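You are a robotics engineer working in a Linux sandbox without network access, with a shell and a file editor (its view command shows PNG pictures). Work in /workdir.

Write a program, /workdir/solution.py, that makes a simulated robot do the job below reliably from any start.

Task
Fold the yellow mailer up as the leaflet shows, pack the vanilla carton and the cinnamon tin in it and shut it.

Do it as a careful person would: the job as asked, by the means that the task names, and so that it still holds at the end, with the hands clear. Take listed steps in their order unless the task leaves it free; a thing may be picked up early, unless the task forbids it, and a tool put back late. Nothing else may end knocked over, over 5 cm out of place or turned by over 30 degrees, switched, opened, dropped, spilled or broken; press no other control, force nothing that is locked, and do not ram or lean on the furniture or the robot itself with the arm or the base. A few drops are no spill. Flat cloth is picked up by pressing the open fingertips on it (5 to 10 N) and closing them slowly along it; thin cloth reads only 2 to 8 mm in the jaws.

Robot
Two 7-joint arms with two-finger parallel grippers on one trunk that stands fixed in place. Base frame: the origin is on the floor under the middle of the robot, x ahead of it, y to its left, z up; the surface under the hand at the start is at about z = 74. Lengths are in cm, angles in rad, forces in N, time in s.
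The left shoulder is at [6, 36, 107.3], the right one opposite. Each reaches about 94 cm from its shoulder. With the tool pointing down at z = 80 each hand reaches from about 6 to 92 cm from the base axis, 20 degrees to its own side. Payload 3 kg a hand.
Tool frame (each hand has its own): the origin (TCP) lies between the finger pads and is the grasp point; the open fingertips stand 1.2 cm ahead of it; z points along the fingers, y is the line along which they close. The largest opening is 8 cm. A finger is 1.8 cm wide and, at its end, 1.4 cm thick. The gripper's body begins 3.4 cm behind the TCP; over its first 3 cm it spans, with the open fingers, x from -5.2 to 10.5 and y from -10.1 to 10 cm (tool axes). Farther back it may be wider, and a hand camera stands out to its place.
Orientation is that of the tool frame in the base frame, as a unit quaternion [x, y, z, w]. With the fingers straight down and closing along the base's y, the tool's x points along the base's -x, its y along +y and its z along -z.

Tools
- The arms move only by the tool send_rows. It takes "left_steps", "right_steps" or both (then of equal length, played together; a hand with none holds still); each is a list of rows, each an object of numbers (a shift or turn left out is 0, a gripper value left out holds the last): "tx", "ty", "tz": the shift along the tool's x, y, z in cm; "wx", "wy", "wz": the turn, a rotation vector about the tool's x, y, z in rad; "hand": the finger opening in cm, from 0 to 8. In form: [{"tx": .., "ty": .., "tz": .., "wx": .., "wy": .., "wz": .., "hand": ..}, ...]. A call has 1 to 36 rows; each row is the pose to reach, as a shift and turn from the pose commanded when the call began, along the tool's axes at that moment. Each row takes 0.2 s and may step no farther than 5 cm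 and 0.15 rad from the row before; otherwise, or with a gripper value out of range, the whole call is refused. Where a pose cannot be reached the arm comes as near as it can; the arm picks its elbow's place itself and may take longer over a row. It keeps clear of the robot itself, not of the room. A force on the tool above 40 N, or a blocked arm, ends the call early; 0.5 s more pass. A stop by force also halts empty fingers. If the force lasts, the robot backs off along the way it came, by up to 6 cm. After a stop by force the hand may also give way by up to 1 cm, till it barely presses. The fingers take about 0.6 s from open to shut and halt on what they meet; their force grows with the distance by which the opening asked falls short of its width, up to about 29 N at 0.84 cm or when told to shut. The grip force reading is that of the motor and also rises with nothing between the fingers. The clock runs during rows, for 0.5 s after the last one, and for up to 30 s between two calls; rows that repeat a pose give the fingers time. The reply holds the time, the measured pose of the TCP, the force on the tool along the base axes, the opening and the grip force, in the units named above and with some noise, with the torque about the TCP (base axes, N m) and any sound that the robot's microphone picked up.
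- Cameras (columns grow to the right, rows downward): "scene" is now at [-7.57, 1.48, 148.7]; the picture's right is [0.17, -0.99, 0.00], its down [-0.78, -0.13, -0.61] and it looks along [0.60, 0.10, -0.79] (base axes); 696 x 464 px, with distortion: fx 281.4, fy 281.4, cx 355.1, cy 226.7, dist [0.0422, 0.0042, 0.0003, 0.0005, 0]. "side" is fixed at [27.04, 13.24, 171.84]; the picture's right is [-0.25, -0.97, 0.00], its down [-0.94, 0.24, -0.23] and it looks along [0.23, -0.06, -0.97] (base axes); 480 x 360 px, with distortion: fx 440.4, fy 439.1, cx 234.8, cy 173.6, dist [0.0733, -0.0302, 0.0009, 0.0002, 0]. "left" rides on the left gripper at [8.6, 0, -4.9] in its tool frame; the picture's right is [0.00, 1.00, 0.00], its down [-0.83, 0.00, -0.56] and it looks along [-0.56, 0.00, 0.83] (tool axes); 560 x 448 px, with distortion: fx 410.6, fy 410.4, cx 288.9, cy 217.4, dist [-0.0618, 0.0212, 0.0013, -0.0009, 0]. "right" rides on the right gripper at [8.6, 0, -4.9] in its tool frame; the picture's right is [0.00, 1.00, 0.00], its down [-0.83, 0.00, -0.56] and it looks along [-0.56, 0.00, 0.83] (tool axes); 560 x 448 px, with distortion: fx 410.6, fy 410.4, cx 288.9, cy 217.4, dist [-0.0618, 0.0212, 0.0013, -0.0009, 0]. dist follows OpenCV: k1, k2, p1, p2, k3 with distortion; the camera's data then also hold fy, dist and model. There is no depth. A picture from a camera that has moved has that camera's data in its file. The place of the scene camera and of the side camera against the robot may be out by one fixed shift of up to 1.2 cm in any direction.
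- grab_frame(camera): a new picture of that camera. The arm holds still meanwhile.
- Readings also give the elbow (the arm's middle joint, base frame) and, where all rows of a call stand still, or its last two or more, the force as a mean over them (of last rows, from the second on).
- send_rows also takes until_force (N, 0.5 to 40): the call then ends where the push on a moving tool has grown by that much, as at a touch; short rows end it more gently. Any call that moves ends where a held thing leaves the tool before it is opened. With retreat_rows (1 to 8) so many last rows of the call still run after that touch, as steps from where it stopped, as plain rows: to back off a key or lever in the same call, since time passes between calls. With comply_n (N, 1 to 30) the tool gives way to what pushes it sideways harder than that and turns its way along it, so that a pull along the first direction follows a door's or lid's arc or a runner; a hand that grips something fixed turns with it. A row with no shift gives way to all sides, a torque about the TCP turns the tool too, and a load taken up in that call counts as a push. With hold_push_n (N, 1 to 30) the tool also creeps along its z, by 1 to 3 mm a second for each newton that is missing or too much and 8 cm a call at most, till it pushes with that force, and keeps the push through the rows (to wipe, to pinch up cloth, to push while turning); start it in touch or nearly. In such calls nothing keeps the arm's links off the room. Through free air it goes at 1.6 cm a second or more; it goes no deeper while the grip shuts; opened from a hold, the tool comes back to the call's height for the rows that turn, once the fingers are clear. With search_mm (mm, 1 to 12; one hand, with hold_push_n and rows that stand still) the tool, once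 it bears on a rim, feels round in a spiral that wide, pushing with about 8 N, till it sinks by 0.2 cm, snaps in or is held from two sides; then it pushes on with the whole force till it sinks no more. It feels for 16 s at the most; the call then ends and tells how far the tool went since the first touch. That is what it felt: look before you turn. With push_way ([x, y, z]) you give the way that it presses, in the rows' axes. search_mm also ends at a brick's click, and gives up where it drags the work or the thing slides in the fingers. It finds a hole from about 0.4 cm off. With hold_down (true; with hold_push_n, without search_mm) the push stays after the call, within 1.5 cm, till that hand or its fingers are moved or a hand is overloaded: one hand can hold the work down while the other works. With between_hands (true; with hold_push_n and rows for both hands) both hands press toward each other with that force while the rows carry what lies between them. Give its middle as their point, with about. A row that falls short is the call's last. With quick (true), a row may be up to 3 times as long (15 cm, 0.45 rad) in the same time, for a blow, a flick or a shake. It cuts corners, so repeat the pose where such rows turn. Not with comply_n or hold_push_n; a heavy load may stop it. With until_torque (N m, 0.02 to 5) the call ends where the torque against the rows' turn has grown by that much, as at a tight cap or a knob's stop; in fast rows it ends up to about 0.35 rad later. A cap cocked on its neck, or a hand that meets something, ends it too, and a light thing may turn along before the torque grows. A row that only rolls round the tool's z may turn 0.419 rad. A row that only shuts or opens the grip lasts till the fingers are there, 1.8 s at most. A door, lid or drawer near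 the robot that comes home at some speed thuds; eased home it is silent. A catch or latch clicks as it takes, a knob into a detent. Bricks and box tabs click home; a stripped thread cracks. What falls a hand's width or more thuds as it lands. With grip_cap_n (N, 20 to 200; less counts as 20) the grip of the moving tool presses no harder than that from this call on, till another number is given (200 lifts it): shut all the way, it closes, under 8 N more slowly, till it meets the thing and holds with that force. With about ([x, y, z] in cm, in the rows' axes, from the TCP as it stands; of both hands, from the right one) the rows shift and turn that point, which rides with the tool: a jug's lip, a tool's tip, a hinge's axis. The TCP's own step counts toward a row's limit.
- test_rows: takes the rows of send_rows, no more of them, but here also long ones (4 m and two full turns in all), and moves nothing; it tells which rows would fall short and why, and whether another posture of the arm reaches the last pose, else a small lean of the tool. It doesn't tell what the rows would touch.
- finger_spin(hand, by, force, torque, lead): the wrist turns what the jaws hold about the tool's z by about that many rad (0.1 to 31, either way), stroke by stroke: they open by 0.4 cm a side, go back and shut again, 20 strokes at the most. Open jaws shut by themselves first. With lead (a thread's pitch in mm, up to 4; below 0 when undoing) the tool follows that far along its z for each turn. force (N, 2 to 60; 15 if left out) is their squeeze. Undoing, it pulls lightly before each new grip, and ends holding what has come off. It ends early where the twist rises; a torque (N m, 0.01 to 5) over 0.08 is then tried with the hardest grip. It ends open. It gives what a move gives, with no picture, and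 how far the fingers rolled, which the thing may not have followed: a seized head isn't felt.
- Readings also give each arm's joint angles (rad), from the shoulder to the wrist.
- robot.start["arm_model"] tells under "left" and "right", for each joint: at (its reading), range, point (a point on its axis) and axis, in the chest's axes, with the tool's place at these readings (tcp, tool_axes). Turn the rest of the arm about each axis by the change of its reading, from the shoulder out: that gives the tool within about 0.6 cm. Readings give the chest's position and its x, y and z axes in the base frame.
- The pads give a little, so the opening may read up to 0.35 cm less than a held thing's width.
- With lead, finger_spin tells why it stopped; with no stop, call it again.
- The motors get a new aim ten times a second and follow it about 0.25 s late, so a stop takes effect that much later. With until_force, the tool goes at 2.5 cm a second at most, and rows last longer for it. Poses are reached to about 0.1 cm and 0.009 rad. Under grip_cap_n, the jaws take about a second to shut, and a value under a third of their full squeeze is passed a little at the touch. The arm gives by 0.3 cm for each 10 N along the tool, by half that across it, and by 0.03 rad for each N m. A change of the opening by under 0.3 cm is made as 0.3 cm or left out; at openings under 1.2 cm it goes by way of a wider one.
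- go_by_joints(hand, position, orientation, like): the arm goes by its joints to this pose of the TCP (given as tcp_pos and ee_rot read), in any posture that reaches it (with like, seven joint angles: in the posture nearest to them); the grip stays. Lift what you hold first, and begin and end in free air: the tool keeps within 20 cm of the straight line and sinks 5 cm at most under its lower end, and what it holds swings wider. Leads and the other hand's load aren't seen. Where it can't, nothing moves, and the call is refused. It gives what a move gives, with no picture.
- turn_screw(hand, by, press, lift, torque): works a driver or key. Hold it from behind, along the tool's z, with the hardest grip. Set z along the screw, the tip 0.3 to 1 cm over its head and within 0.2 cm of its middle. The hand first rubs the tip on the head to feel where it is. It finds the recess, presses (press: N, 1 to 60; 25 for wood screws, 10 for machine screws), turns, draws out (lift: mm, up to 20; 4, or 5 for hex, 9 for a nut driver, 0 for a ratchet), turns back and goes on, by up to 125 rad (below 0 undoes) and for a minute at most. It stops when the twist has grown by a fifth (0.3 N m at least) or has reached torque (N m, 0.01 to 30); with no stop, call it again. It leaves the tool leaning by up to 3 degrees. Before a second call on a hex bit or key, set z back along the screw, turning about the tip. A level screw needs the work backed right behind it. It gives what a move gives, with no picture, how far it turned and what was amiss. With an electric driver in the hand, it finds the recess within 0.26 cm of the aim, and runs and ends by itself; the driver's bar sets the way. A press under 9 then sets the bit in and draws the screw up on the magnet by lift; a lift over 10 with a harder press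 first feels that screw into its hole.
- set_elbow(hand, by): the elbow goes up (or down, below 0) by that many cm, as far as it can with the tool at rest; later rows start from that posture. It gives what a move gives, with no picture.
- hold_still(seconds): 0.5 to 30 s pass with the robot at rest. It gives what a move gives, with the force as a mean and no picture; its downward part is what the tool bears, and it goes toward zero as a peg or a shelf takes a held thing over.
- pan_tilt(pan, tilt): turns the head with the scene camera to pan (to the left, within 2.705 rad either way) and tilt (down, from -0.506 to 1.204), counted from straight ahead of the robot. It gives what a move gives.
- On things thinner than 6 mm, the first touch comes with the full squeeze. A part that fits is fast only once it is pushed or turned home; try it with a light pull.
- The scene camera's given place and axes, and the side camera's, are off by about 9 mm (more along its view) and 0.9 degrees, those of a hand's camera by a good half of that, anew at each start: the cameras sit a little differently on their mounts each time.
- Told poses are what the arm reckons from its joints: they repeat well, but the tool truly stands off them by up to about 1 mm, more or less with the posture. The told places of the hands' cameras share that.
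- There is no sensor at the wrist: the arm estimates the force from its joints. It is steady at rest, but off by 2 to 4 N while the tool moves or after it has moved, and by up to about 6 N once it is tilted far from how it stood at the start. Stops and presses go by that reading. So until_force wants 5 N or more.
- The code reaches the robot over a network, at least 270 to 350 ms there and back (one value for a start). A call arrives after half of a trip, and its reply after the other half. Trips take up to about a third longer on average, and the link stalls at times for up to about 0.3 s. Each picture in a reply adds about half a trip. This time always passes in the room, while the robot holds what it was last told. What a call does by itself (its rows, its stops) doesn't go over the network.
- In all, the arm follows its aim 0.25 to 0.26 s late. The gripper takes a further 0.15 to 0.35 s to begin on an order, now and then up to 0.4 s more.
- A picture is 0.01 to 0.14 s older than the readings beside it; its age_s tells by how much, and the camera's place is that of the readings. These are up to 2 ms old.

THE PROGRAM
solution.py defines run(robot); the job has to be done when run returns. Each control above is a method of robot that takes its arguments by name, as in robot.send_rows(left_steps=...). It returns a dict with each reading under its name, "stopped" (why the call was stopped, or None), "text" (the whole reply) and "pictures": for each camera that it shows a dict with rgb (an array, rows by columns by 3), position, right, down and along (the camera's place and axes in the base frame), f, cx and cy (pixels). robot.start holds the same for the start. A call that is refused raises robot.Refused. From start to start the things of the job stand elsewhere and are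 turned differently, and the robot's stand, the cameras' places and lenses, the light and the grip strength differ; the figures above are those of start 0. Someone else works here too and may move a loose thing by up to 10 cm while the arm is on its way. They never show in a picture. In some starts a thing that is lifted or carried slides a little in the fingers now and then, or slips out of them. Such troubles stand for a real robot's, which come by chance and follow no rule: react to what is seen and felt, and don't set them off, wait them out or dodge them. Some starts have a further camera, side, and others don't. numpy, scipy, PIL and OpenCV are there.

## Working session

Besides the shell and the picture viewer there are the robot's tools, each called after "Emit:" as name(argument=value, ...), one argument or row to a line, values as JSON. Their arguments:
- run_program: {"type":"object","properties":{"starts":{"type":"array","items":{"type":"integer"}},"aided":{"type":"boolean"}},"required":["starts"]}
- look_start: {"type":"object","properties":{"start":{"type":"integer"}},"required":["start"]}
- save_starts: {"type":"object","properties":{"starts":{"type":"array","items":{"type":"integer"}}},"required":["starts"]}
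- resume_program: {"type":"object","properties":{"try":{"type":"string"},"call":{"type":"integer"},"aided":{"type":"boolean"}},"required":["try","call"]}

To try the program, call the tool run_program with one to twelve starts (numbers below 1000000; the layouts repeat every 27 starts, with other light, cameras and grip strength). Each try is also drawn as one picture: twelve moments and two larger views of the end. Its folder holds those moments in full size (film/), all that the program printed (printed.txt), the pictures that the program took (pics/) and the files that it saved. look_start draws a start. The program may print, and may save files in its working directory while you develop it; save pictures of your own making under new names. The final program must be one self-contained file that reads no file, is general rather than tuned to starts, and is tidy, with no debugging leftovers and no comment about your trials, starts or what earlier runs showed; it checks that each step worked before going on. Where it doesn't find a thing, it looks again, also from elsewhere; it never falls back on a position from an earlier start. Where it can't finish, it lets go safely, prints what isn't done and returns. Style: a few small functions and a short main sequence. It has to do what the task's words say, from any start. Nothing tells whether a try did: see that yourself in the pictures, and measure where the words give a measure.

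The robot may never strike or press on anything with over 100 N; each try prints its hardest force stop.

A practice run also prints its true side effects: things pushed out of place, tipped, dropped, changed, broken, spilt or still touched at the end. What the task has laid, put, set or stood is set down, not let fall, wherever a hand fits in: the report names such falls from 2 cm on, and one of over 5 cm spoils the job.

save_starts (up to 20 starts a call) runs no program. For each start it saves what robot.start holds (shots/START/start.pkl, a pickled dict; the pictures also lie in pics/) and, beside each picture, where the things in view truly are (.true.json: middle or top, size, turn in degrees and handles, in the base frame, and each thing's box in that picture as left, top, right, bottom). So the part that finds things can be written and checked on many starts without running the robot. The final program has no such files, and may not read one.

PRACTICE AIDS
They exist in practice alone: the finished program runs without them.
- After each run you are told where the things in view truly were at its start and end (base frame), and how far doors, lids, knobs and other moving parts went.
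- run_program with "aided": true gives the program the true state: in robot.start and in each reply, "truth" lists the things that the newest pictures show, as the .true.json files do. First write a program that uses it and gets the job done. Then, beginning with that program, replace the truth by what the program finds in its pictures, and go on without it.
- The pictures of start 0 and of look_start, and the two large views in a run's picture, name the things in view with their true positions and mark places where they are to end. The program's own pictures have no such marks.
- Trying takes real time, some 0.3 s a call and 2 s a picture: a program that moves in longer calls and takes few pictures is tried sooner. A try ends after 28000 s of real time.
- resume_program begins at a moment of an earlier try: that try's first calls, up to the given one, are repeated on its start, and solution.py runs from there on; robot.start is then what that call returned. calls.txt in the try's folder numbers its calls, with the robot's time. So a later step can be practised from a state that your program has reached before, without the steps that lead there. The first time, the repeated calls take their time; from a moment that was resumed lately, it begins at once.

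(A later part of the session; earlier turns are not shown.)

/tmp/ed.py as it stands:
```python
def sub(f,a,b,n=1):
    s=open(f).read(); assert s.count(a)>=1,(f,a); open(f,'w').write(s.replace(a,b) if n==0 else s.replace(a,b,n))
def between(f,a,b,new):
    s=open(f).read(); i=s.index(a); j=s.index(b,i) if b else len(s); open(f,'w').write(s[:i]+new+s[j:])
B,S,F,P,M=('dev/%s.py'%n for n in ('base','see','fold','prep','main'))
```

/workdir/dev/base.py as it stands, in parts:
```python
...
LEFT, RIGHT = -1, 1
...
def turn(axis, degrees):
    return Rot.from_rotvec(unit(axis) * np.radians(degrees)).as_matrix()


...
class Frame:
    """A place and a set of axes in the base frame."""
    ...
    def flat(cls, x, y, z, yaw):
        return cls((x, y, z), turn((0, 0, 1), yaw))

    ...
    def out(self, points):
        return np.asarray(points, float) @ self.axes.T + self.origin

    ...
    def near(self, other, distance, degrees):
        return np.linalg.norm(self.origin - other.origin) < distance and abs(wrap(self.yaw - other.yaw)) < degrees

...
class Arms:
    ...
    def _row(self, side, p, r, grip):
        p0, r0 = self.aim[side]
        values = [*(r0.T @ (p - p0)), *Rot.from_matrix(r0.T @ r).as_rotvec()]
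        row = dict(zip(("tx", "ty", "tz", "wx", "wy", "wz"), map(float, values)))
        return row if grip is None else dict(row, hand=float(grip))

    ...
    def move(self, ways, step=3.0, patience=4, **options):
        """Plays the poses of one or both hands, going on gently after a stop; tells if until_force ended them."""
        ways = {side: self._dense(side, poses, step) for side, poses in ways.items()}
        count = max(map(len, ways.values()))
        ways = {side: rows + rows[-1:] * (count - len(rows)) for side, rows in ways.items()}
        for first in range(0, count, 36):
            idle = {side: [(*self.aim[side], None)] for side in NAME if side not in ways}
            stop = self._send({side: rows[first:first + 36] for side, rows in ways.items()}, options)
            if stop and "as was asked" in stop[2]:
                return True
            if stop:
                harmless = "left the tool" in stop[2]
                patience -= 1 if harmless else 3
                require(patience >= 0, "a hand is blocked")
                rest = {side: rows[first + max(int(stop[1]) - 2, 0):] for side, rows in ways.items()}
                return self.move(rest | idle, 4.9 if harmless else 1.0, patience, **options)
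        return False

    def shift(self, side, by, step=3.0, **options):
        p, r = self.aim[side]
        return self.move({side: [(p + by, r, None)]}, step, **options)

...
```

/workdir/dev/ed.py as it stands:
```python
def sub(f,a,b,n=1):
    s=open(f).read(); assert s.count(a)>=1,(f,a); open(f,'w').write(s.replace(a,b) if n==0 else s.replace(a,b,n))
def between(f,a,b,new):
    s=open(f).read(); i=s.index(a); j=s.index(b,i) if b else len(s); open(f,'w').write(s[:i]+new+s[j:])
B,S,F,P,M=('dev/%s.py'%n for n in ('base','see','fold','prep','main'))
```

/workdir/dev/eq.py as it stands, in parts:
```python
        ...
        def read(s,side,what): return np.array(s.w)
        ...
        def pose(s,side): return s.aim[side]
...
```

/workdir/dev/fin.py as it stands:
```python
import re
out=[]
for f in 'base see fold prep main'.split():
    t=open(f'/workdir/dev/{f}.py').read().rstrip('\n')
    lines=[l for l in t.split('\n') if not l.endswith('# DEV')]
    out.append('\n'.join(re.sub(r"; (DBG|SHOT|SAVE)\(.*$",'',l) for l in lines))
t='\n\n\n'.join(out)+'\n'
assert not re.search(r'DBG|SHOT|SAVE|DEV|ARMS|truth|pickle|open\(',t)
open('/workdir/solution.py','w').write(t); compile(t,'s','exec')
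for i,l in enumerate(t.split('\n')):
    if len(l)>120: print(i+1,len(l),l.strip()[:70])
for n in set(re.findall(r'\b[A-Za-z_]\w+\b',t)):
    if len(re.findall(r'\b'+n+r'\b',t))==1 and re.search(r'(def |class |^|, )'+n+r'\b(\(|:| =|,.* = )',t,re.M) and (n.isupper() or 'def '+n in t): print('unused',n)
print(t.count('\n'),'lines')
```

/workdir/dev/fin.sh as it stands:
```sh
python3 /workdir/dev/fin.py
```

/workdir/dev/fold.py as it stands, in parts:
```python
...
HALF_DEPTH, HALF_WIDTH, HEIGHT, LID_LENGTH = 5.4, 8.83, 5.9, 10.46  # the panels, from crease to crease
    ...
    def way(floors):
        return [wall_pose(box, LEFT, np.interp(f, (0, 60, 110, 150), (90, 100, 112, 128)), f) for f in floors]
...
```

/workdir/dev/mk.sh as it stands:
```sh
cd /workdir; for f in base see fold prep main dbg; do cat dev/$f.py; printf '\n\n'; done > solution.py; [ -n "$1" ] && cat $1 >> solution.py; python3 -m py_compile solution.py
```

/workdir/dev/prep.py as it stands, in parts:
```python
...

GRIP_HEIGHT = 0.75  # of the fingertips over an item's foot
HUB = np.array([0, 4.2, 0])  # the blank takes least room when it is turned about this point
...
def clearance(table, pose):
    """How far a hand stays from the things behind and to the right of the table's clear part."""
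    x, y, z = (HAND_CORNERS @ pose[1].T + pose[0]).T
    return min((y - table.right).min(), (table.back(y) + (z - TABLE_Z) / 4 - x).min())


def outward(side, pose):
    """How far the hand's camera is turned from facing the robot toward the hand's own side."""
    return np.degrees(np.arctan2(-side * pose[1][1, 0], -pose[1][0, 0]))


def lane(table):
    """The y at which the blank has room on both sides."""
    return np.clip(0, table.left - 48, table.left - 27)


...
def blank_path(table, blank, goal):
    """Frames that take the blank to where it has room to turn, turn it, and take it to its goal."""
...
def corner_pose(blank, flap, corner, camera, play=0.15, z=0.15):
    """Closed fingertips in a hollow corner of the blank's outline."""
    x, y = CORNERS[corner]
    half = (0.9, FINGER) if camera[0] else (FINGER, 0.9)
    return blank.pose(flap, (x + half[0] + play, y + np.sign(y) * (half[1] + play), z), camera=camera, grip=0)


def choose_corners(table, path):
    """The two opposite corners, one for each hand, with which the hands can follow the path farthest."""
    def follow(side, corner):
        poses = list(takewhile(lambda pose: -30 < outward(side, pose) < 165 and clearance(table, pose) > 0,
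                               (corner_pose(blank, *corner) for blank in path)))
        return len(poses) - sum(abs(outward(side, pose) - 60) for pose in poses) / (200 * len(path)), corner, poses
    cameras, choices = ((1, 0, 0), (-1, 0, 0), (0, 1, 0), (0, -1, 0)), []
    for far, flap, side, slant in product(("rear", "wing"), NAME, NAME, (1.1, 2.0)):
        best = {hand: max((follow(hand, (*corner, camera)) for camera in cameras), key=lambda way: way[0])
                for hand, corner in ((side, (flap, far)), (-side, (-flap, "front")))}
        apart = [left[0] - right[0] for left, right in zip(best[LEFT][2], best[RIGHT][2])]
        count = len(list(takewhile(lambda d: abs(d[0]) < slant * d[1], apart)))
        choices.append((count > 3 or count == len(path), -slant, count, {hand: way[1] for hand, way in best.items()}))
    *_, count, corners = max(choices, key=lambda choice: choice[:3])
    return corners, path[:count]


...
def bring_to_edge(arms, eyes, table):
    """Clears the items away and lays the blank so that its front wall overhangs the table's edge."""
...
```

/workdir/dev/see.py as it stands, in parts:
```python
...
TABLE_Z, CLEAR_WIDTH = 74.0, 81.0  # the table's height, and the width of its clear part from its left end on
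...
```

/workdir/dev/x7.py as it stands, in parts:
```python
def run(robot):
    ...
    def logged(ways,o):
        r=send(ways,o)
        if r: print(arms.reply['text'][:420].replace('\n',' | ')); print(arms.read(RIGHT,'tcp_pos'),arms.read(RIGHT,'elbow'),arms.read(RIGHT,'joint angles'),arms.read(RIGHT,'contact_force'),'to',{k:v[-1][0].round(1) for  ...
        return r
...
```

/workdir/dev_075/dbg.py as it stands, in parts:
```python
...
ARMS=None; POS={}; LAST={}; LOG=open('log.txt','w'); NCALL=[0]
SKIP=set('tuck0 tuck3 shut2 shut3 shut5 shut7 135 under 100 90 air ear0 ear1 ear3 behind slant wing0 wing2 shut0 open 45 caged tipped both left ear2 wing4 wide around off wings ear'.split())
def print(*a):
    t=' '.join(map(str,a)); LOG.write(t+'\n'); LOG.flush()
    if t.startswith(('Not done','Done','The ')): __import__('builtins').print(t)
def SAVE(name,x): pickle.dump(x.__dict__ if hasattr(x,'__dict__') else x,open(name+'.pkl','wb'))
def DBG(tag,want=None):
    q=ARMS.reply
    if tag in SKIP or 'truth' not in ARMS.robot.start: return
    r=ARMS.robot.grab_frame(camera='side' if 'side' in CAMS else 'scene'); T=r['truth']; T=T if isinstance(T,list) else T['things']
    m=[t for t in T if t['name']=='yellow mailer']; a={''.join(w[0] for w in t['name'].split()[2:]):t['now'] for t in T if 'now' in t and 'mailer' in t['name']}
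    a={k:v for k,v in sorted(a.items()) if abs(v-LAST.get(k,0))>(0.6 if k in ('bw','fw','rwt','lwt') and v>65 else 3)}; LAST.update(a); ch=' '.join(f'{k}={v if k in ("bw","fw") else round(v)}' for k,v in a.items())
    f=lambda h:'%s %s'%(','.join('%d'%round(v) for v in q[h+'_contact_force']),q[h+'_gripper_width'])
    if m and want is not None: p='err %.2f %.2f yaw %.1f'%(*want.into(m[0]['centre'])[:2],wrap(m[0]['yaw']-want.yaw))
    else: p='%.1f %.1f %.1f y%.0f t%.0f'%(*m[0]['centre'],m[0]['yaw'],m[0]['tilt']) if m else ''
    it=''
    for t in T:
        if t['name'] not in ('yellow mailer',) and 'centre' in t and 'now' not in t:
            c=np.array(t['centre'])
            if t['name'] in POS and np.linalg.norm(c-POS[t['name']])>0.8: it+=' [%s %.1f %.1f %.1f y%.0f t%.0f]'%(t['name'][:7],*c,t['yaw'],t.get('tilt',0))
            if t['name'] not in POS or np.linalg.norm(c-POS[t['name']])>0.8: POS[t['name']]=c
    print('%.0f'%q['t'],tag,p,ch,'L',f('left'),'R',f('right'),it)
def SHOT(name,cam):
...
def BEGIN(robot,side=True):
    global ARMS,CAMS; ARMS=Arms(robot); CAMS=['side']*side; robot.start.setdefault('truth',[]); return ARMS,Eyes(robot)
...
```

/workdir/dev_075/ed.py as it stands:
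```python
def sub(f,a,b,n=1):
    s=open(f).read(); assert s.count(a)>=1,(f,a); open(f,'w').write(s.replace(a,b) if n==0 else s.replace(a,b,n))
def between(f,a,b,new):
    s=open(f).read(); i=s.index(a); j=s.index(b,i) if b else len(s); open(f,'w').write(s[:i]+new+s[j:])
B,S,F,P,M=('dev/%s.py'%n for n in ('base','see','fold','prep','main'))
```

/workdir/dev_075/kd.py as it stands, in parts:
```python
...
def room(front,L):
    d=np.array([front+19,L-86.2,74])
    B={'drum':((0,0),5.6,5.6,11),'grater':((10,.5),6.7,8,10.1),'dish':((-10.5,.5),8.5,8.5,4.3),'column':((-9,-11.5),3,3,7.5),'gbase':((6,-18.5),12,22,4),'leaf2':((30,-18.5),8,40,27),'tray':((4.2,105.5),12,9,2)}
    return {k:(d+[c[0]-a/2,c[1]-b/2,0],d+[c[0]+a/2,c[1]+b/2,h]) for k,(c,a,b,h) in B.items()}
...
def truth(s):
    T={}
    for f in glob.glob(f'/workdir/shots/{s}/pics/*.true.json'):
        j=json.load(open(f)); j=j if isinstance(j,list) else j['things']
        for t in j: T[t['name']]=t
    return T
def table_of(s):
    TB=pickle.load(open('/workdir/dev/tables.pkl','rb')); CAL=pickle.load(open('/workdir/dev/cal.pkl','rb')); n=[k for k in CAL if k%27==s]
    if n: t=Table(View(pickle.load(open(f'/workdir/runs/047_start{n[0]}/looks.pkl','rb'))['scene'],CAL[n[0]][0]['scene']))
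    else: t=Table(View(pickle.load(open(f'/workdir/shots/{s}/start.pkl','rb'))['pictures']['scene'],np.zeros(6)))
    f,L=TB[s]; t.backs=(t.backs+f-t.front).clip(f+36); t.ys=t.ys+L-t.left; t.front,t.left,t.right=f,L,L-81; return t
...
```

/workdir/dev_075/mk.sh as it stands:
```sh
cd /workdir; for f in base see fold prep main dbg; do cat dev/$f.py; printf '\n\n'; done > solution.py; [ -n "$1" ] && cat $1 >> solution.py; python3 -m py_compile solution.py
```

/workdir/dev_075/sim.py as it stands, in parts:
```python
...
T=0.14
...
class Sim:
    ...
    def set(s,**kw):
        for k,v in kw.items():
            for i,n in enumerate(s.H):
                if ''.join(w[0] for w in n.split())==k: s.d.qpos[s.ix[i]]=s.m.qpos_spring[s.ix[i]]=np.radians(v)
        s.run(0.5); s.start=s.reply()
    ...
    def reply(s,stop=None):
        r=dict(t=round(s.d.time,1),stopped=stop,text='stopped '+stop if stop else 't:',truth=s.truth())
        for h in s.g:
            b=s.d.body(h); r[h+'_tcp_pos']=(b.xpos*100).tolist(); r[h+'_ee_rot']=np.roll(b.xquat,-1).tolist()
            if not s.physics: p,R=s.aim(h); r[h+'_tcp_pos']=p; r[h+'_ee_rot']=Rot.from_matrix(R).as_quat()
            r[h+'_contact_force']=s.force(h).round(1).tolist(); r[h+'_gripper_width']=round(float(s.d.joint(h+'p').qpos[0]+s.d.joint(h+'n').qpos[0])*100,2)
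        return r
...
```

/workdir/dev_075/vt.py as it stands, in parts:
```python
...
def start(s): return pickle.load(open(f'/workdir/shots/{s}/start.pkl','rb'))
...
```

```bash
cd /workdir; tail -7 runs/080_start5406/calls.txt | tr '\n' ';'; cat > dev/x8.py <<'E'
def run(robot):
    arms,eyes=BEGIN(robot,False); R=RIGHT
    def show(t): print(t,arms.read(R,'tcp_pos'),arms.read(R,'elbow'),arms.read(R,'joint angles'),arms.reply['stopped'])
    def test(t,by,spin=0):
        p,r=arms.aim[R]; rows=[arms._row(R,p+np.array(by)*k/4,turn((0,0,1),spin*k/4)@r,None) for k in range(1,5)]
        print(t,robot.test_rows(right_steps=rows)['text'][:330].replace('\n',' | '))
    def down(t):
        p,r=arms.aim[R]
        try: arms.move({R:[(np.r_[p[:2],76.2],r,None)]},patience=0)
        except GiveUp: pass
        show(t)
    show('start'); test('down',(0,0,-11)); p0,r0=arms.aim[R]
    arms.reply=robot.set_elbow(hand='right',by=-8); show('elbow'); down('down after elbow')
    arms.move({R:[(p0,r0,None)]}); show('up')
    arms.reply=robot.set_elbow(hand='right',by=10); show('elbow up')
    arms.move({R:[(p0,turn((0,0,1),-70)@r0,None)]}); show('turned'); down('down turned')
    arms.move({R:[(p0,r0,None)]}); down('plain')
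    arms.reply=robot.set_elbow(hand='right',by=-8); show('elbow'); arms.aim[R]=arms.pose(R); down('down after elbow')
    for by in ((0,-10,0),(-2,-3,0),(0,-6,0)):
        try: arms.shift(R,(0,0,18)); arms.shift(R,by)
        except GiveUp: pass
        show(str(by))
        break
E
sh dev/mk.sh dev/x8.py
```

```text
58 110.6 s grab_frame;59 111.4 s grab_frame;60 112.6 s grab_frame;61 115.5 s send_rows;62 120.9 s send_rows;63 122.9 s send_rows;64 124.5 s send_rows;
```

Emit:
resume_program(
  try="080_start5406",
  call=62,
  aided=true,
)

```text
start 5406: the program ran to its end; ended at 146 s after 13 calls; force stops 0; side effects: none; picture: runs/081_start5406/film.png
truly, at the start (base frame, cm): yellow mailer middle [56.0, -10.7, 74.1], turned 97.0 degrees; vanilla carton middle [51.0, 18.1, 74.8], turned -111.0 degrees; yellow mailer inside top [55.6, -10.8, 74.3], turned 97.0 degrees; cinnamon tin middle [40.4, -31.4, 74.8], turned 118.0 degrees; yellow mailer left back ear middle [49.1, -22.5, 74.1], turned to 0.0 degrees (shut 90.0, open 0.0); yellow mailer left lid wing middle [40.7, -22.6, 74.1], turned to 0.0 degrees (shut 90.0, open 0.0); shredding drum middle [52.5, -44.5, 79.5], turned -90.0 degrees; yellow mailer left wall top middle [57.8, -25.7, 74.1], turned to 0.0 degrees (shut 90.0, open 0.0); yellow mailer left outer wall middle [57.4, -22.4, 74.1], turned to -0.0 degrees (shut 90.0, open 0.0); yellow mailer right inner wall middle [53.7, 7.4, 74.1], turned to 0.0 degrees (shut 90.0, open 0.0); yellow mailer left inner wall middle [58.2, -28.9, 74.1], turned to 0.0 degrees (shut 90.0, open 0.0); yellow mailer back wall middle [47.7, -11.8, 74.1], turned to -0.0 degrees (shut 90.0, open 0.0); yellow mailer lid middle [39.5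, -12.8, 74.1], turned to -0.0 degrees (shut 90.0, open 0.0); yellow mailer right wall top middle [54.1, 4.2, 74.1], turned to 0.0 degrees (shut 90.0, open 0.0); yellow dish middle [42.0, -44.0, 76.1], turned -90.0 degrees; yellow mailer right outer wall middle [54.5, 1.0, 74.1], turned to -0.0 degrees (shut 90.0, open 0.0)
truly, at the end (base frame, cm): yellow mailer middle [56.0, -10.7, 74.2], turned 97.0 degrees; vanilla carton middle [66.7, 25.0, 74.8], turned 0.0 degrees; yellow mailer inside top [55.6, -10.8, 74.3], turned 97.0 degrees; cinnamon tin middle [40.4, -31.4, 74.8], turned 118.0 degrees; yellow mailer right front ear middle [62.8, 1.1, 74.2], turned to 0.0 degrees (shut 90.0, open 0.0); yellow mailer right wall top middle [54.1, 4.2, 74.2], turned to -0.0 degrees (shut 90.0, open 0.0); yellow mailer right inner wall middle [53.7, 7.4, 74.2], turned to -0.0 degrees (shut 90.0, open 0.0); yellow mailer right outer wall middle [54.5, 1.0, 74.2], turned to 0.0 degrees (shut 90.0, open 0.0); yellow mailer front wall middle [64.2, -9.7, 74.2], turned to 0.0 degrees (shut 90.0, open 0.0); yellow mailer right back ear middle [46.5, -1.0, 74.2], turned to 0.0 degrees (shut 90.0, open 0.0); yellow dish middle [42.0, -44.0, 76.1], turned -90.0 degrees; yellow mailer left lid wing middle [40.7, -22.5, 74.1], turned to 0.0 degrees (shut 90.0, open 0.0); shredding drum middle [52.5, -44.5, 79.5], turned -90.0 degrees; yellow mailer back wall middle [47.7, -11.8, 74.1], turned to -0.0 degrees (shut 90.0, open 0.0); leaflet middle [86.1, -6.7, 87.3], turned -74.0 degrees; yellow mailer left back ear middle [49.1, -22.5, 74.2], turned to 0.0 degrees (shut 90.0, open 0.0)
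truly, parts that move: yellow mailer left back ear turns from 90 (shut) to 0 (open) degrees: 0 at the start, 0 to 0 on the way, 0 at the end; yellow mailer left lid wing turns from 90 (shut) to 0 (open) degrees: 0 at the start, 0 to 0 on the way, 0 at the end; yellow mailer left wall top turns from 90 (shut) to 0 (open) degrees: 0 at the start, 0 to 0 on the way, -0 at the end; yellow mailer left outer wall turns from 90 (shut) to 0 (open) degrees: -0 at the start, -0 to -0 on the way, 0 at the end; yellow mailer right inner wall turns from 90 (shut) to 0 (open) degrees: 0 at the start, 0 to 0 on the way, -0 at the end; yellow mailer left inner wall turns from 90 (shut) to 0 (open) degrees: 0 at the start, 0 to 0 on the way, -0 at the end; yellow mailer back wall turns from 90 (shut) to 0 (open) degrees: -0 at the start, -0 to -0 on the way, -0 at the end; yellow mailer lid turns from 90 (shut) to 0 (open) degrees: -0 at the start, -0 to -0 on the way, 0 at the end
```

```bash
cd /workdir; grep -v '^  !' runs/081_start5406/log.txt | cut -c1-350; cp dev/final_v1.py solution.py
```

```text
start [ 33.53 -23.52  88.25] [  9.61 -53.28 134.71] [-1.808  0.63   1.974  2.957 -0.963  0.723  0.944] None
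down every row is in reach
elbow [ 33.52 -23.52  88.25] [  9.61 -53.28 134.71] [-1.808  0.63   1.974  2.957 -0.963  0.723  0.944] None
down after elbow [ 33.24 -23.45  81.15] [ 15.41 -37.1  138.59] [-1.157  0.11   1.407  2.981 -0.578  0.19   0.693] stopped in row 4 (right hand): the arm was blocked (arm near the robot's body); the commanded pose is now the measured one
up [ 33.53 -23.52  88.25] [  8.61 -50.41 136.5 ] [-1.904  0.541  2.093  2.974 -0.848  0.641  0.866] None
elbow up [ 33.51 -23.48  88.21] [  6.29 -43.81 139.01] [-2.224  0.393  2.499  3.009 -0.492  0.506  0.625] None
turned [ 33.49 -23.47  88.23] [  6.21 -43.6  139.11] [-2.231  0.391  2.513  3.007 -0.471  0.51   1.834] None
down turned [ 33.48 -23.49  76.25] [ 17.   -22.59 134.99] [-2.124 -0.311  2.854  2.819  1.309  0.091  0.527] None
plain [ 33.21 -23.41  81.24] [ 15.29 -37.21 138.6 ] [-1.196  0.112  1.447  2.983 -0.571  0.194  0.688] stopped in row 4 (right hand): the arm was blocked (arm near the robot's body); the commanded pose is now the measured one
elbow [ 33.19 -23.4   81.24] [ 15.31 -37.31 138.59] [-1.197  0.113  1.447  2.983 -0.572  0.194  0.688] None
down after elbow [ 33.22 -23.43  76.17] [ 23.4  -37.38 134.88] [-0.257  0.319  0.377  2.826 -1.26   0.117  1.236] None
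(0, -10, 0) [ 33.14 -33.39  94.15] [ -8.5 -24.1 134. ] [-0.415 -0.798  0.658  3.032  0.599  0.906 -0.456] None
```

```bash
cd /workdir
cat > /tmp/e.py <<'E'
exec(open('/workdir/dev/ed.py').read())
sub(P,'''def lane(table):''','''def suits(table, side, pose):
    """Whether the wrist can turn to this pose, the arm is not cramped, and the hand has room."""
    cramped = np.linalg.norm(pose[0][:2] - (SHOULDER[0], -side * SHOULDER[1])) < KEEP
    return -30 < outward(side, pose) < 165 and not cramped and clearance(table, pose) > 0


def lane(table):''')
sub(P,'''takewhile(lambda pose: -30 < outward(side, pose) < 165 and clearance(table, pose) > 0,
                               (corner_pose(blank, *corner) for blank in path)))''','''takewhile(lambda pose: suits(table, side, pose), (corner_pose(blank, *corner) for blank in path)))''')
sub(P,'GRIP_HEIGHT = 0.75','SHOULDER, KEEP = (6, 36), 34\nGRIP_HEIGHT = 0.75')
E
python3 /tmp/e.py
cat > dev/k7.py <<'E'
exec(open('/workdir/dev/kd.py').read())
rng=np.random.default_rng(0)
def plan(table,b):
    goal = Frame.flat(max(table.front + HALF_DEPTH, 36), lane(table), TABLE_Z, -90); log=[]
    for _ in range(8):
        if b.near(goal,.8,2.5): return log
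        p=blank_path(table,b,goal); c,q=choose_corners(table,p)
        if len(q)<2: return log+['STUCK']
        d=min(np.linalg.norm(corner_pose(f,*k)[0][:2]-(6,-36*s)) for s,k in c.items() for f in q)
        log.append('%d/%d:%.0f'%(len(q),len(p),d)); b=q[-1]
    return log+['LOOP']
st=int(sys.argv[1]); T=truth(st); table=table_of(st); m=T['yellow mailer']; out=[]
for KEEP in (0,32,34):
    out.append(' '.join(plan(table,Frame.flat(*m['centre'][:2],74,m['yaw']))))
bad=0
for _ in range(4):
    l=plan(table,Frame.flat(*(m['centre'][:2]+rng.normal(0,.4,2)),74,m['yaw']+rng.normal(0,1))); bad+=l[-1:] in (['STUCK'],['LOOP'])
print(st,out[0] if len(set(out))==1 else ' | '.join(out),'BAD%d'%bad if bad else '')
E
nproc; ls shots | tr '\n' ' '; seq 0 26 | OMP_NUM_THREADS=1 xargs -P 6 -n1 python3 dev/k7.py | sort -n
```

```text
2
0 1 10 11 12 13 14 15 16 17 18 19 2 20 21 22 23 24 25 26 3 4 5 6 7 8 9 94 0 23/23:34 
1 18/18:33 | 18/18:33 | 17/18:34 STUCK BAD4
2 28/52:31 21/26:38 5/5:34 | 21/52:37 9/33:36 21/26:38 5/5:34 | 21/52:37 9/33:36 21/26:38 4/5:34 STUCK BAD4
3 25/29:41 4/4:38 
4 28/28:34 | 28/28:34 | 27/28:35 STUCK BAD4
5 10/10:42 
6 33/56:32 21/25:37 4/4:34 | 26/56:36 9/32:35 21/25:37 4/4:34 | 26/56:36 9/32:35 21/25:37 3/4:34 STUCK BAD4
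7 18/18:38 
8 15/15:37 
9 29/33:41 4/4:38 
10 22/22:42 
11 27/51:34 21/26:38 5/5:34 | 27/51:34 21/26:38 5/5:34 | 27/51:34 21/26:38 4/5:34 STUCK BAD4
12 8/8:42 
13 18/41:43 21/25:45 4/4:42 
14 14/14:34 | 14/14:34 | 13/14:35 STUCK BAD4
15 26/31:38 5/5:34 | 26/31:38 5/5:34 | 26/31:38 4/5:34 STUCK BAD4
16 11/35:36 21/26:38 5/5:34 | 11/35:36 21/26:38 5/5:34 | 11/35:36 21/26:38 4/5:34 STUCK BAD4
17 14/14:38 
18 30/30:34 | 30/30:34 | 29/30:35 STUCK BAD4
19 26/49:39 21/25:41 4/4:38 
20 8/8:34 | 8/8:34 | 7/8:35 STUCK BAD4
21 23/23:34 | 23/23:34 | 22/23:35 STUCK BAD4
22 8/8:38 
23 22/46:36 20/26:38 5/5:34 | 22/46:36 20/26:38 5/5:34 | 22/46:36 20/26:38 4/5:35 STUCK BAD4
24 13/13:33 | 13/13:33 | 12/13:35 STUCK BAD4
25 27/27:38 
26 13/36:39 21/25:41 4/4:38 
```

```bash
cd /workdir; cat > /tmp/e.py <<'E'
exec(open('/workdir/dev/ed.py').read())
between(P,'def suits(','def lane(','''def cramped(side, pose):
    """Whether the hand is so near its own shoulder that the elbow is folded almost to its stop."""
    return np.linalg.norm(pose[0][:2] - SHOULDER * (1, -side)) < 32.4


''')
sub(P,'''takewhile(lambda pose: suits(table, side, pose), (corner_pose(blank, *corner) for blank in path)))''','''takewhile(lambda pose: -30 < outward(side, pose) < 165 and clearance(table, pose) > 0,
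                               (corner_pose(blank, *corner) for blank in path)))''')
sub(P,'SHOULDER, KEEP = (6, 36), 34\n','SHOULDER = np.array([6, 36])  # the left one\n')
sub(P,'''        choices.append((count > 3 or count == len(path), -slant, count, {hand: way[1] for hand, way in best.items()}))
    *_, count, corners = max(choices, key=lambda choice: choice[:3])
''','''        easy = not any(cramped(hand, pose) for hand, way in best.items() for pose in way[2][:count])
        corners = {hand: way[1] for hand, way in best.items()}
        choices.append((count > 3 or count == len(path), easy, -slant, count, corners))
    *_, count, corners = max(choices, key=lambda choice: choice[:-1])
''')
sub(B,'''                patience -= 1 if harmless else 3
''','''                patience -= 1 if harmless or "robot's body" in stop[2] else 3
''')
sub('dev/k7.py','for KEEP in (0,32,34):','for KEEP in (0,):')
sub('dev/dbg.py',"    if tag in SKIP or","    if (tag in SKIP and not FINE()) or")
sub('dev/dbg.py',"    it=''\n","""    it=''
    for t in T:
        if t['name'] in ('grater housing','shredding drum','yellow dish','grater base','grater column'):
            k=(*t['centre'],t['yaw'])
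            if NEAR.setdefault(t['name'],k)!=k: it+=' NUDGE %s %s'%(t['name'],k); NEAR[t['name']]=k
""")
sub('dev/dbg.py',"def SAVE(","NEAR={}\ndef FINE():\n    T=ARMS.robot.start.get('truth',[]); T=T if isinstance(T,list) else T['things']\n    return any(t['name']=='grater housing' and t['centre'][1]>-35 for t in T)\ndef SAVE(")
E
python3 /tmp/e.py; seq 0 26 | OMP_NUM_THREADS=1 xargs -P 2 -n1 python3 dev/k7.py | sort -n | tr '\n' ';'; cat > dev/x9.py <<'E'
def shut(arms,eyes,box,place): pass
def pack(arms,eyes,table,box,item): return box
_fold=fold
def fold(arms,eyes,table):
    DBG('surveyed')
    if FINE(): return _fold(arms,eyes,table)
    bring_to_edge(arms,eyes,table); DBG('there')
E
sh dev/mk.sh dev/x9.py
```

```text
0 23/23:34 ;1 18/18:33 ;2 21/52:37 9/33:36 21/26:38 5/5:34 ;3 25/29:41 4/4:38 ;4 28/28:34 ;5 10/10:42 ;6 26/56:36 9/32:35 21/25:37 4/4:34 ;7 18/18:38 ;8 15/15:37 ;9 29/33:41 4/4:38 ;10 22/22:42 ;11 27/51:34 21/26:38 5/5:34 ;12 8/8:42 ;13 18/41:43 21/25:45 4/4:42 ;14 14/14:34 ;15 26/31:38 5/5:34 ;16 11/35:36 21/26:38 5/5:34 ;17 14/14:38 ;18 30/30:34 ;19 26/49:39 21/25:41 4/4:38 ;20 8/8:34 ;21 23/23:34 ;22 8/8:38 ;23 22/46:36 20/26:38 5/5:34 ;24 13/13:33 ;25 27/27:38 ;26 13/36:39 21/25:41 4/4:38 ;
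```

Emit:
run_program(
  starts=[5406,5402,5400],
  aided=true,
)

```text
start 5406: the program ran to its end; ended at 284 s after 146 calls; force stops 0; side effects: none; picture: runs/082_start5406/film.png
truly, at the start (base frame, cm): yellow mailer middle [56.0, -10.7, 74.1], turned 97.0 degrees; vanilla carton middle [51.0, 18.1, 74.8], turned -111.0 degrees; yellow mailer inside top [55.6, -10.8, 74.3], turned 97.0 degrees; cinnamon tin middle [40.4, -31.4, 74.8], turned 118.0 degrees; yellow mailer left back ear middle [49.1, -22.5, 74.1], turned to 0.0 degrees (shut 90.0, open 0.0); yellow mailer left lid wing middle [40.7, -22.6, 74.1], turned to 0.0 degrees (shut 90.0, open 0.0); shredding drum middle [52.5, -44.5, 79.5], turned -90.0 degrees; yellow mailer left wall top middle [57.8, -25.7, 74.1], turned to 0.0 degrees (shut 90.0, open 0.0); yellow mailer left outer wall middle [57.4, -22.4, 74.1], turned to -0.0 degrees (shut 90.0, open 0.0); yellow mailer right inner wall middle [53.7, 7.4, 74.1], turned to 0.0 degrees (shut 90.0, open 0.0); yellow mailer left inner wall middle [58.2, -28.9, 74.1], turned to 0.0 degrees (shut 90.0, open 0.0); yellow mailer back wall middle [47.7, -11.8, 74.1], turned to -0.0 degrees (shut 90.0, open 0.0); yellow mailer lid middle [39.5, -12.8, 74.1], turned to -0.0 degrees (shut 90.0, open 0.0); yellow mailer right wall top middle [54.1, 4.2, 74.1], turned to 0.0 degrees (shut 90.0, open 0.0); yellow dish middle [42.0, -44.0, 76.1], turned -90.0 degrees; yellow mailer right outer wall middle [54.5, 1.0, 74.1], turned to -0.0 degrees (shut 90.0, open 0.0)
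truly, at the end (base frame, cm): yellow mailer middle [39.6, 0.0, 74.2], turned -89.0 degrees; vanilla carton middle [66.7, 25.0, 74.8], turned 0.0 degrees; yellow mailer inside top [40.0, 0.0, 74.3], turned -89.0 degrees; cinnamon tin middle [66.7, -25.1, 74.8], turned -179.0 degrees; grater housing middle [62.5, -44.0, 79.0], turned -90.0 degrees; shredding drum middle [52.5, -44.5, 79.5], turned -90.0 degrees; heat dial middle [65.5, 48.5, 74.8], turned -90.0 degrees; hinge pin middle [55.7, 51.5, 74.8], turned -90.0 degrees; yellow dish middle [42.0, -44.0, 76.1], turned -90.0 degrees; grater column middle [43.5, -56.0, 77.7], turned -90.0 degrees; drip tray middle [56.7, 61.0, 75.0], turned -90.0 degrees; overflow ring middle [72.0, 58.5, 74.5], turned -90.0 degrees; grater base middle [58.5, -63.0, 76.0], turned -90.0 degrees; leaflet middle [82.4, -63.0, 87.3], turned -90.0 degrees; cheddar chunk middle [43.5, -65.0, 76.1], turned -90.0 degrees; yellow mailer right inner wall middle [39.8, -18.3, 74.2], turned to 0.0 degrees (shut 90.0, open 0.0)
truly, parts that move: yellow mailer left back ear turns from 90 (shut) to 0 (open) degrees: 0 at the start, 0 to 0.1 on the way, 0.1 at the end; yellow mailer left lid wing turns from 90 (shut) to 0 (open) degrees: 0 at the start, 0 to 0.2 on the way, 0.2 at the end; yellow mailer left wall top turns from 90 (shut) to 0 (open) degrees: 0 at the start, 0 to 0 on the way, 0 at the end; yellow mailer left outer wall turns from 90 (shut) to 0 (open) degrees: -0 at the start, -0 to 0.1 on the way, -0 at the end; yellow mailer right inner wall turns from 90 (shut) to 0 (open) degrees: 0 at the start, 0 to 0 on the way, 0 at the end; yellow mailer left inner wall turns from 90 (shut) to 0 (open) degrees: 0 at the start, 0 to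 0 on the way, 0 at the end; yellow mailer back wall turns from 90 (shut) to 0 (open) degrees: -0 at the start, -0 to -0 on the way, -0 at the end; yellow mailer lid turns from 90 (shut) to 0 (open) degrees: -0 at the start, -0 to -0 on the way, 0 at the end
Done: the mailer is folded, packed and shut.

start 5402: the program ran to its end; ended at 269 s after 142 calls; force stops 0; side effects: none; picture: runs/082_start5402/film.png
truly, at the start (base frame, cm): yellow mailer middle [53.1, -8.4, 74.1], turned 108.0 degrees; vanilla carton middle [62.0, 23.1, 74.8], turned -94.0 degrees; yellow mailer inside top [52.7, -8.5, 74.3], turned 108.0 degrees; cinnamon tin middle [53.4, -35.5, 74.8], turned 124.0 degrees; yellow mailer right front ear middle [57.5, 4.5, 74.1], turned to -0.0 degrees (shut 90.0, open 0.0); yellow mailer left inner wall middle [58.9, -25.8, 74.1], turned to 0.0 degrees (shut 90.0, open 0.0); yellow mailer front wall middle [61.0, -5.7, 74.1], turned to 0.0 degrees (shut 90.0, open 0.0); yellow mailer left wall top middle [57.9, -22.7, 74.1], turned to 0.0 degrees (shut 90.0, open 0.0); yellow mailer left back ear middle [48.8, -21.3, 74.1], turned to 0.0 degrees (shut 90.0, open 0.0); yellow mailer right wall top middle [48.3, 5.9, 74.1], turned to 0.0 degrees (shut 90.0, open 0.0); yellow mailer left outer wall middle [56.9, -19.6, 74.1], turned to -0.0 degrees (shut 90.0, open 0.0); yellow mailer right outer wall middle [49.4, 2.8, 74.1], turned to -0.0 degrees (shut 90.0, open 0.0); yellow mailer right inner wall middle [47.3, 9.0, 74.1], turned to 0.0 degrees (shut 90.0, open 0.0); yellow mailer left lid wing middle [40.5, -23.0, 74.1], turned to 0.0 degrees (shut 90.0, open 0.0); leaflet middle [87.4, -11.0, 87.3], turned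 -82.0 degrees; yellow mailer left front ear middle [64.3, -16.1, 74.1], turned to -0.0 degrees (shut 90.0, open 0.0)
truly, at the end (base frame, cm): yellow mailer middle [39.7, 0.0, 74.2], turned -89.0 degrees; vanilla carton middle [66.6, 25.0, 74.8], turned 0.0 degrees; yellow mailer inside top [40.1, 0.1, 74.3], turned -89.0 degrees; cinnamon tin middle [66.8, -25.0, 74.8], turned 0.0 degrees; heat dial middle [65.5, 38.5, 74.8], turned -90.0 degrees; hinge pin middle [55.7, 41.5, 74.8], turned -90.0 degrees; grater housing middle [62.5, -54.0, 79.0], turned -90.0 degrees; shredding drum middle [52.5, -54.5, 79.5], turned -90.0 degrees; drip tray middle [56.7, 51.0, 75.0], turned -90.0 degrees; overflow ring middle [72.0, 48.5, 74.5], turned -90.0 degrees; yellow dish middle [42.0, -54.0, 76.1], turned -90.0 degrees; grater column middle [43.5, -66.0, 77.7], turned -90.0 degrees; yellow mailer right inner wall middle [40.0, -18.3, 74.2], turned to 0.0 degrees (shut 90.0, open 0.0); yellow mailer left inner wall middle [39.3, 18.4, 74.2], turned to 0.0 degrees (shut 90.0, open 0.0); yellow mailer left lid wing middle [56.1, 10.2, 74.2], turned to 0.1 degrees (shut 90.0, open 0.0); yellow mailer right lid wing middle [56.5, -9.5, 74.2], turned to 0.0 degrees (shut 90.0, open 0.0)
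truly, parts that move: yellow mailer right front ear turns from 90 (shut) to 0 (open) degrees: -0 at the start, -0 to 0.2 on the way, 0.2 at the end; yellow mailer left inner wall turns from 90 (shut) to 0 (open) degrees: 0 at the start, 0 to 0 on the way, 0 at the end; yellow mailer front wall turns from 90 (shut) to 0 (open) degrees: 0 at the start, 0 to 0 on the way, -0 at the end; yellow mailer left wall top turns from 90 (shut) to 0 (open) degrees: 0 at the start, 0 to 0 on the way, 0 at the end; yellow mailer left back ear turns from 90 (shut) to 0 (open) degrees: 0 at the start, 0 to 0.1 on the way, 0.1 at the end; yellow mailer right wall top turns from 90 (shut) to 0 (open) degrees: 0 at the start, 0 to 0 on the way, 0 at the end; yellow mailer left outer wall turns from 90 (shut) to 0 (open) degrees: -0 at the start, -0 to -0 on the way, 0 at the end; yellow mailer right outer wall turns from 90 (shut) to 0 (open) degrees: -0 at the start, -0.3 to -0 on the way, 0 at the end
Done: the mailer is folded, packed and shut.

start 5400: the program ran to its end; ended at 588 s after 299 calls; force stops 0; side effects: none; picture: runs/082_start5400/film.png
truly, at the start (base frame, cm): yellow mailer middle [48.8, 6.6, 74.1], turned -48.0 degrees; vanilla carton middle [51.8, 36.3, 74.8], turned 83.0 degrees; yellow mailer inside top [49.1, 6.9, 74.3], turned -48.0 degrees; cinnamon tin middle [51.8, -21.0, 74.8], turned 1.0 degrees; yellow mailer right front ear middle [49.9, -6.9, 74.1], turned to -0.0 degrees (shut 90.0, open 0.0); yellow mailer right inner wall middle [61.0, -7.0, 74.1], turned to 0.0 degrees (shut 90.0, open 0.0); yellow mailer right wall top middle [58.9, -4.6, 74.1], turned to 0.0 degrees (shut 90.0, open 0.0); yellow mailer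 right outer wall middle [56.7, -2.1, 74.1], turned to -0.0 degrees (shut 90.0, open 0.0); grater housing middle [57.5, -34.0, 79.0], turned -90.0 degrees; shredding drum middle [47.5, -34.5, 79.5], turned -90.0 degrees; yellow mailer right back ear middle [62.1, 4.1, 74.1], turned to 0.0 degrees (shut 90.0, open 0.0); yellow mailer front wall middle [42.6, 1.1, 74.1], turned to 0.0 degrees (shut 90.0, open 0.0); yellow mailer left lid wing middle [54.5, 25.1, 74.1], turned to 0.0 degrees (shut 90.0, open 0.0); yellow mailer left back ear middle [47.6, 20.2, 74.1], turned to 0.0 degrees (shut 90.0, open 0.0); yellow mailer left inner wall middle [36.5, 20.2, 74.1], turned to 0.0 degrees (shut 90.0, open 0.0); yellow mailer left wall top middle [38.7, 17.8, 74.1], turned to 0.0 degrees (shut 90.0, open 0.0)
truly, at the end (base frame, cm): yellow mailer middle [46.9, 9.2, 74.1], turned -85.0 degrees; vanilla carton middle [62.0, 28.3, 74.8], turned 179.0 degrees; yellow mailer inside top [47.3, 9.3, 74.3], turned -85.0 degrees; cinnamon tin middle [63.8, -18.2, 74.8], turned 1.0 degrees; grater housing middle [57.5, -34.1, 79.0], turned -90.0 degrees; shredding drum middle [47.5, -34.5, 79.5], turned -90.0 degrees; yellow mailer left lid wing middle [51.4, 19.6, 85.3], turned to 0.8 degrees (shut 90.0, open 0.0); leaflet middle [77.4, -53.0, 87.3], turned -90.0 degrees; grater base middle [53.5, -53.0, 76.0], turned -90.0 degrees; heat dial middle [60.5, 58.5, 74.8], turned -90.0 degrees; grater column middle [38.5, -46.0, 77.7], turned -90.0 degrees; yellow mailer left wall top middle [46.1, 17.7, 80.0], turned to 91.8 degrees (shut 90.0, open 0.0); yellow mailer tuck flap middle [52.3, 9.7, 93.1], turned to 0.0 degrees (shut 90.0, open 0.0); yellow dish middle [37.0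, -34.0, 76.1], turned -90.0 degrees; yellow mailer left outer wall middle [46.1, 18.1, 77.1], turned to 89.5 degrees (shut 90.0, open 0.0); hinge pin middle [50.7, 61.5, 74.8], turned -90.0 degrees
truly, parts that move: yellow mailer right front ear turns from 90 (shut) to 0 (open) degrees: -0 at the start, -0 to 165.8 on the way, 89.5 at the end; yellow mailer right inner wall turns from 90 (shut) to 0 (open) degrees: 0 at the start, 0 to 109.5 on the way, 88.4 at the end; yellow mailer right wall top turns from 90 (shut) to 0 (open) degrees: 0 at the start, 0 to 99.2 on the way, 90.9 at the end; yellow mailer right outer wall turns from 90 (shut) to 0 (open) degrees: -0 at the start, -2.2 to 90.4 on the way, 89.5 at the end; yellow mailer right back ear turns from 90 (shut) to 0 (open) degrees: 0 at the start, -0.6 to 156.7 on the way, 89.5 at the end; yellow mailer front wall turns from 90 (shut) to 0 (open) degrees: 0 at the start, -11.3 to 91.4 on the way, 90 at the end; yellow mailer left lid wing turns from 90 (shut) to 0 (open) degrees: 0 at the start, 0 to 0.9 on the way, 0.8 at the end; yellow mailer left back ear turns from 90 (shut) to 0 (open) degrees: 0 at the start, -0.2 to 158.1 on the way, 89.5 at the end
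Done: the mailer is folded, packed and shut.
```

```bash
cd /workdir; sh dev/fin.sh; for s in 5406 5402; do echo == $s; grep 'slid\|  !\|there\|Not\|pick\|NUDGE' runs/082_start$s/log.txt | cut -c1-120; done; grep -B3 NUDGE runs/082_start5400/log.txt | cut -c1-190
```

```text
unused run
1277 lines
== 5406
   pick vanilla carton 160.0 0 2.89
   slide {1: (-1, 'rear', (0, 1, 0)), -1: (1, 'front', (1, 0, 0))} 26
136 slid err -0.31 -0.06 yaw -1.0  L 1,2,0 0.0 R 0,-1,0 0.0 
   slide {1: (-1, 'wing', (-1, 0, 0)), -1: (1, 'front', (0, -1, 0))} 9
168 slid err -0.08 0.78 yaw -4.2  L -1,2,1 0.0 R 0,-4,0 0.0 
   slide {1: (1, 'wing', (1, 0, 0)), -1: (-1, 'front', (0, -1, 0))} 22
201 slid err -0.07 0.30 yaw -1.2  L 2,0,0 0.0 R -1,0,-2 0.0 
   slide {-1: (-1, 'rear', (1, 0, 0)), 1: (1, 'front', (1, 0, 0))} 4
233 slid err 0.00 0.45 yaw 1.0  L 1,-1,0 0.0 R -1,2,-1 0.0 
   pick cinnamon tin -154.0 0 4.13
280 there 39.6 0.0 74.2 y-89 t0  L 0,0,0 0.0 R -2,-2,0 8.0 
== 5402
   pick vanilla carton 178.0 0 2.89
   slide {1: (-1, 'rear', (0, 1, 0)), -1: (1, 'front', (0, -1, 0))} 21
121 slid err -0.25 -0.05 yaw -0.8  L 0,1,-1 0.0 R -1,0,1 0.0 
   slide {1: (-1, 'wing', (0, 1, 0)), -1: (1, 'front', (0, -1, 0))} 9
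153 slid err -0.24 0.60 yaw -3.0  L 0,4,1 0.0 R 1,-2,-1 0.0 
   slide {1: (1, 'wing', (1, 0, 0)), -1: (-1, 'front', (0, -1, 0))} 22
186 slid err -0.16 0.24 yaw -0.2  L 0,2,-1 0.0 R -1,-1,0 0.0 
   slide {-1: (-1, 'rear', (1, 0, 0)), 1: (1, 'front', (1, 0, 0))} 5
219 slid err 0.00 0.55 yaw 1.0  L 1,1,-2 0.0 R 1,1,0 0.0 
   pick cinnamon tin 34.0 0 4.14
266 there 39.7 0.0 74.2 y-89 t0  L 0,-1,0 0.0 R -1,0,-2 8.02 
   item cinnamon tin 0.82 0.48 0.046 [ 52.14 -20.99  74.  ] 90.0
   pick cinnamon tin -70.0 -28 4.16
   blank share 0.96
99 blank err 0.05 -0.09 yaw -0.0  L 0,-2,1 7.96 R 0,1,0 7.96  NUDGE grater housing (57.5, -34.1, 79.0, -90.0) [cinnamo 63.8 -18.2 74.8 y1 t0]
```

```bash
cd /workdir; ls; ls dev; cat dev/fin.sh; grep -n "def clearance" -A32 solution.py
```

```text
__pycache__
dev
dev_075
ls_truth.py
pics
runs
shots
solution.py
start0
v
a.st
avg.npy
b.st
base.py
c.st
cal.pkl
d.st
dbg.py
dry.py
e1.py
ed.py
eq.py
f.sh
fin.py
fin.sh
final_v1.py
fold.py
good_051.py
good_075.py
k1.py
k2.py
k3.py
k4.py
k5.py
k6.py
k7.py
kd.py
kin.py
lg.sh
lib0.py
lib1.py
loc.py
main.py
mk.sh
mont.py
prep.py
room.py
see.py
sim.py
sw.py
t1.py
t2.py
t3.py
t4.py
t5.py
tables.pkl
v1.py
v2.py
v3.py
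v4.py
v5.py
v6.py
v7.py
viz.py
vt.py
x1.py
x2.py
x3.py
x4.py
x5.py
x6.py
x7.py
x8.py
x9.py
python3 /workdir/dev/fin.py
795:def clearance(table, pose):
796-    """How far a hand stays from the things behind and to the right of the table's clear part."""
797-    x, y, z = (HAND_CORNERS @ pose[1].T + pose[0]).T
798-    return min((y - table.right).min(), (table.back(y) + (z - TABLE_Z) / 4 - x).min())
799-
800-
801-def outward(side, pose):
802-    """How far the hand's camera is turned from facing the robot toward the hand's own side."""
803-    return np.degrees(np.arctan2(-side * pose[1][1, 0], -pose[1][0, 0]))
804-
805-
806-def cramped(side, pose):
807-    """Whether the hand is so near its own shoulder that the elbow is folded almost to its stop."""
808-    return np.linalg.norm(pose[0][:2] - SHOULDER * (1, -side)) < 32.4
809-
810-
811-def lane(table):
812-    """The y at which the blank has room on both sides."""
813-    return np.clip(0, table.left - 48, table.left - 27)
814-
815-
816-def look_pose(side, target, azimuth, distance):
817-    """The hand's camera looks at the target from the robot's side, or from `azimuth` farther outward."""
818-    way = np.array([sin(azimuth), -cos(azimuth), 0])
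819-    tip = way * (0.56 * distance - 8.6) + (0, 0, 0.83 * distance - 6.1)
820-    return Frame.flat(*target[:2], TABLE_Z, -90).pose(side, tip, camera=way, grip=8)
821-
822-
823-def look_from(arms, eyes, side, *where):
824-    arms.move({side: [look_pose(side, *where)]}, step=4.5)
825-    return eyes.look(side)
826-
827-
```

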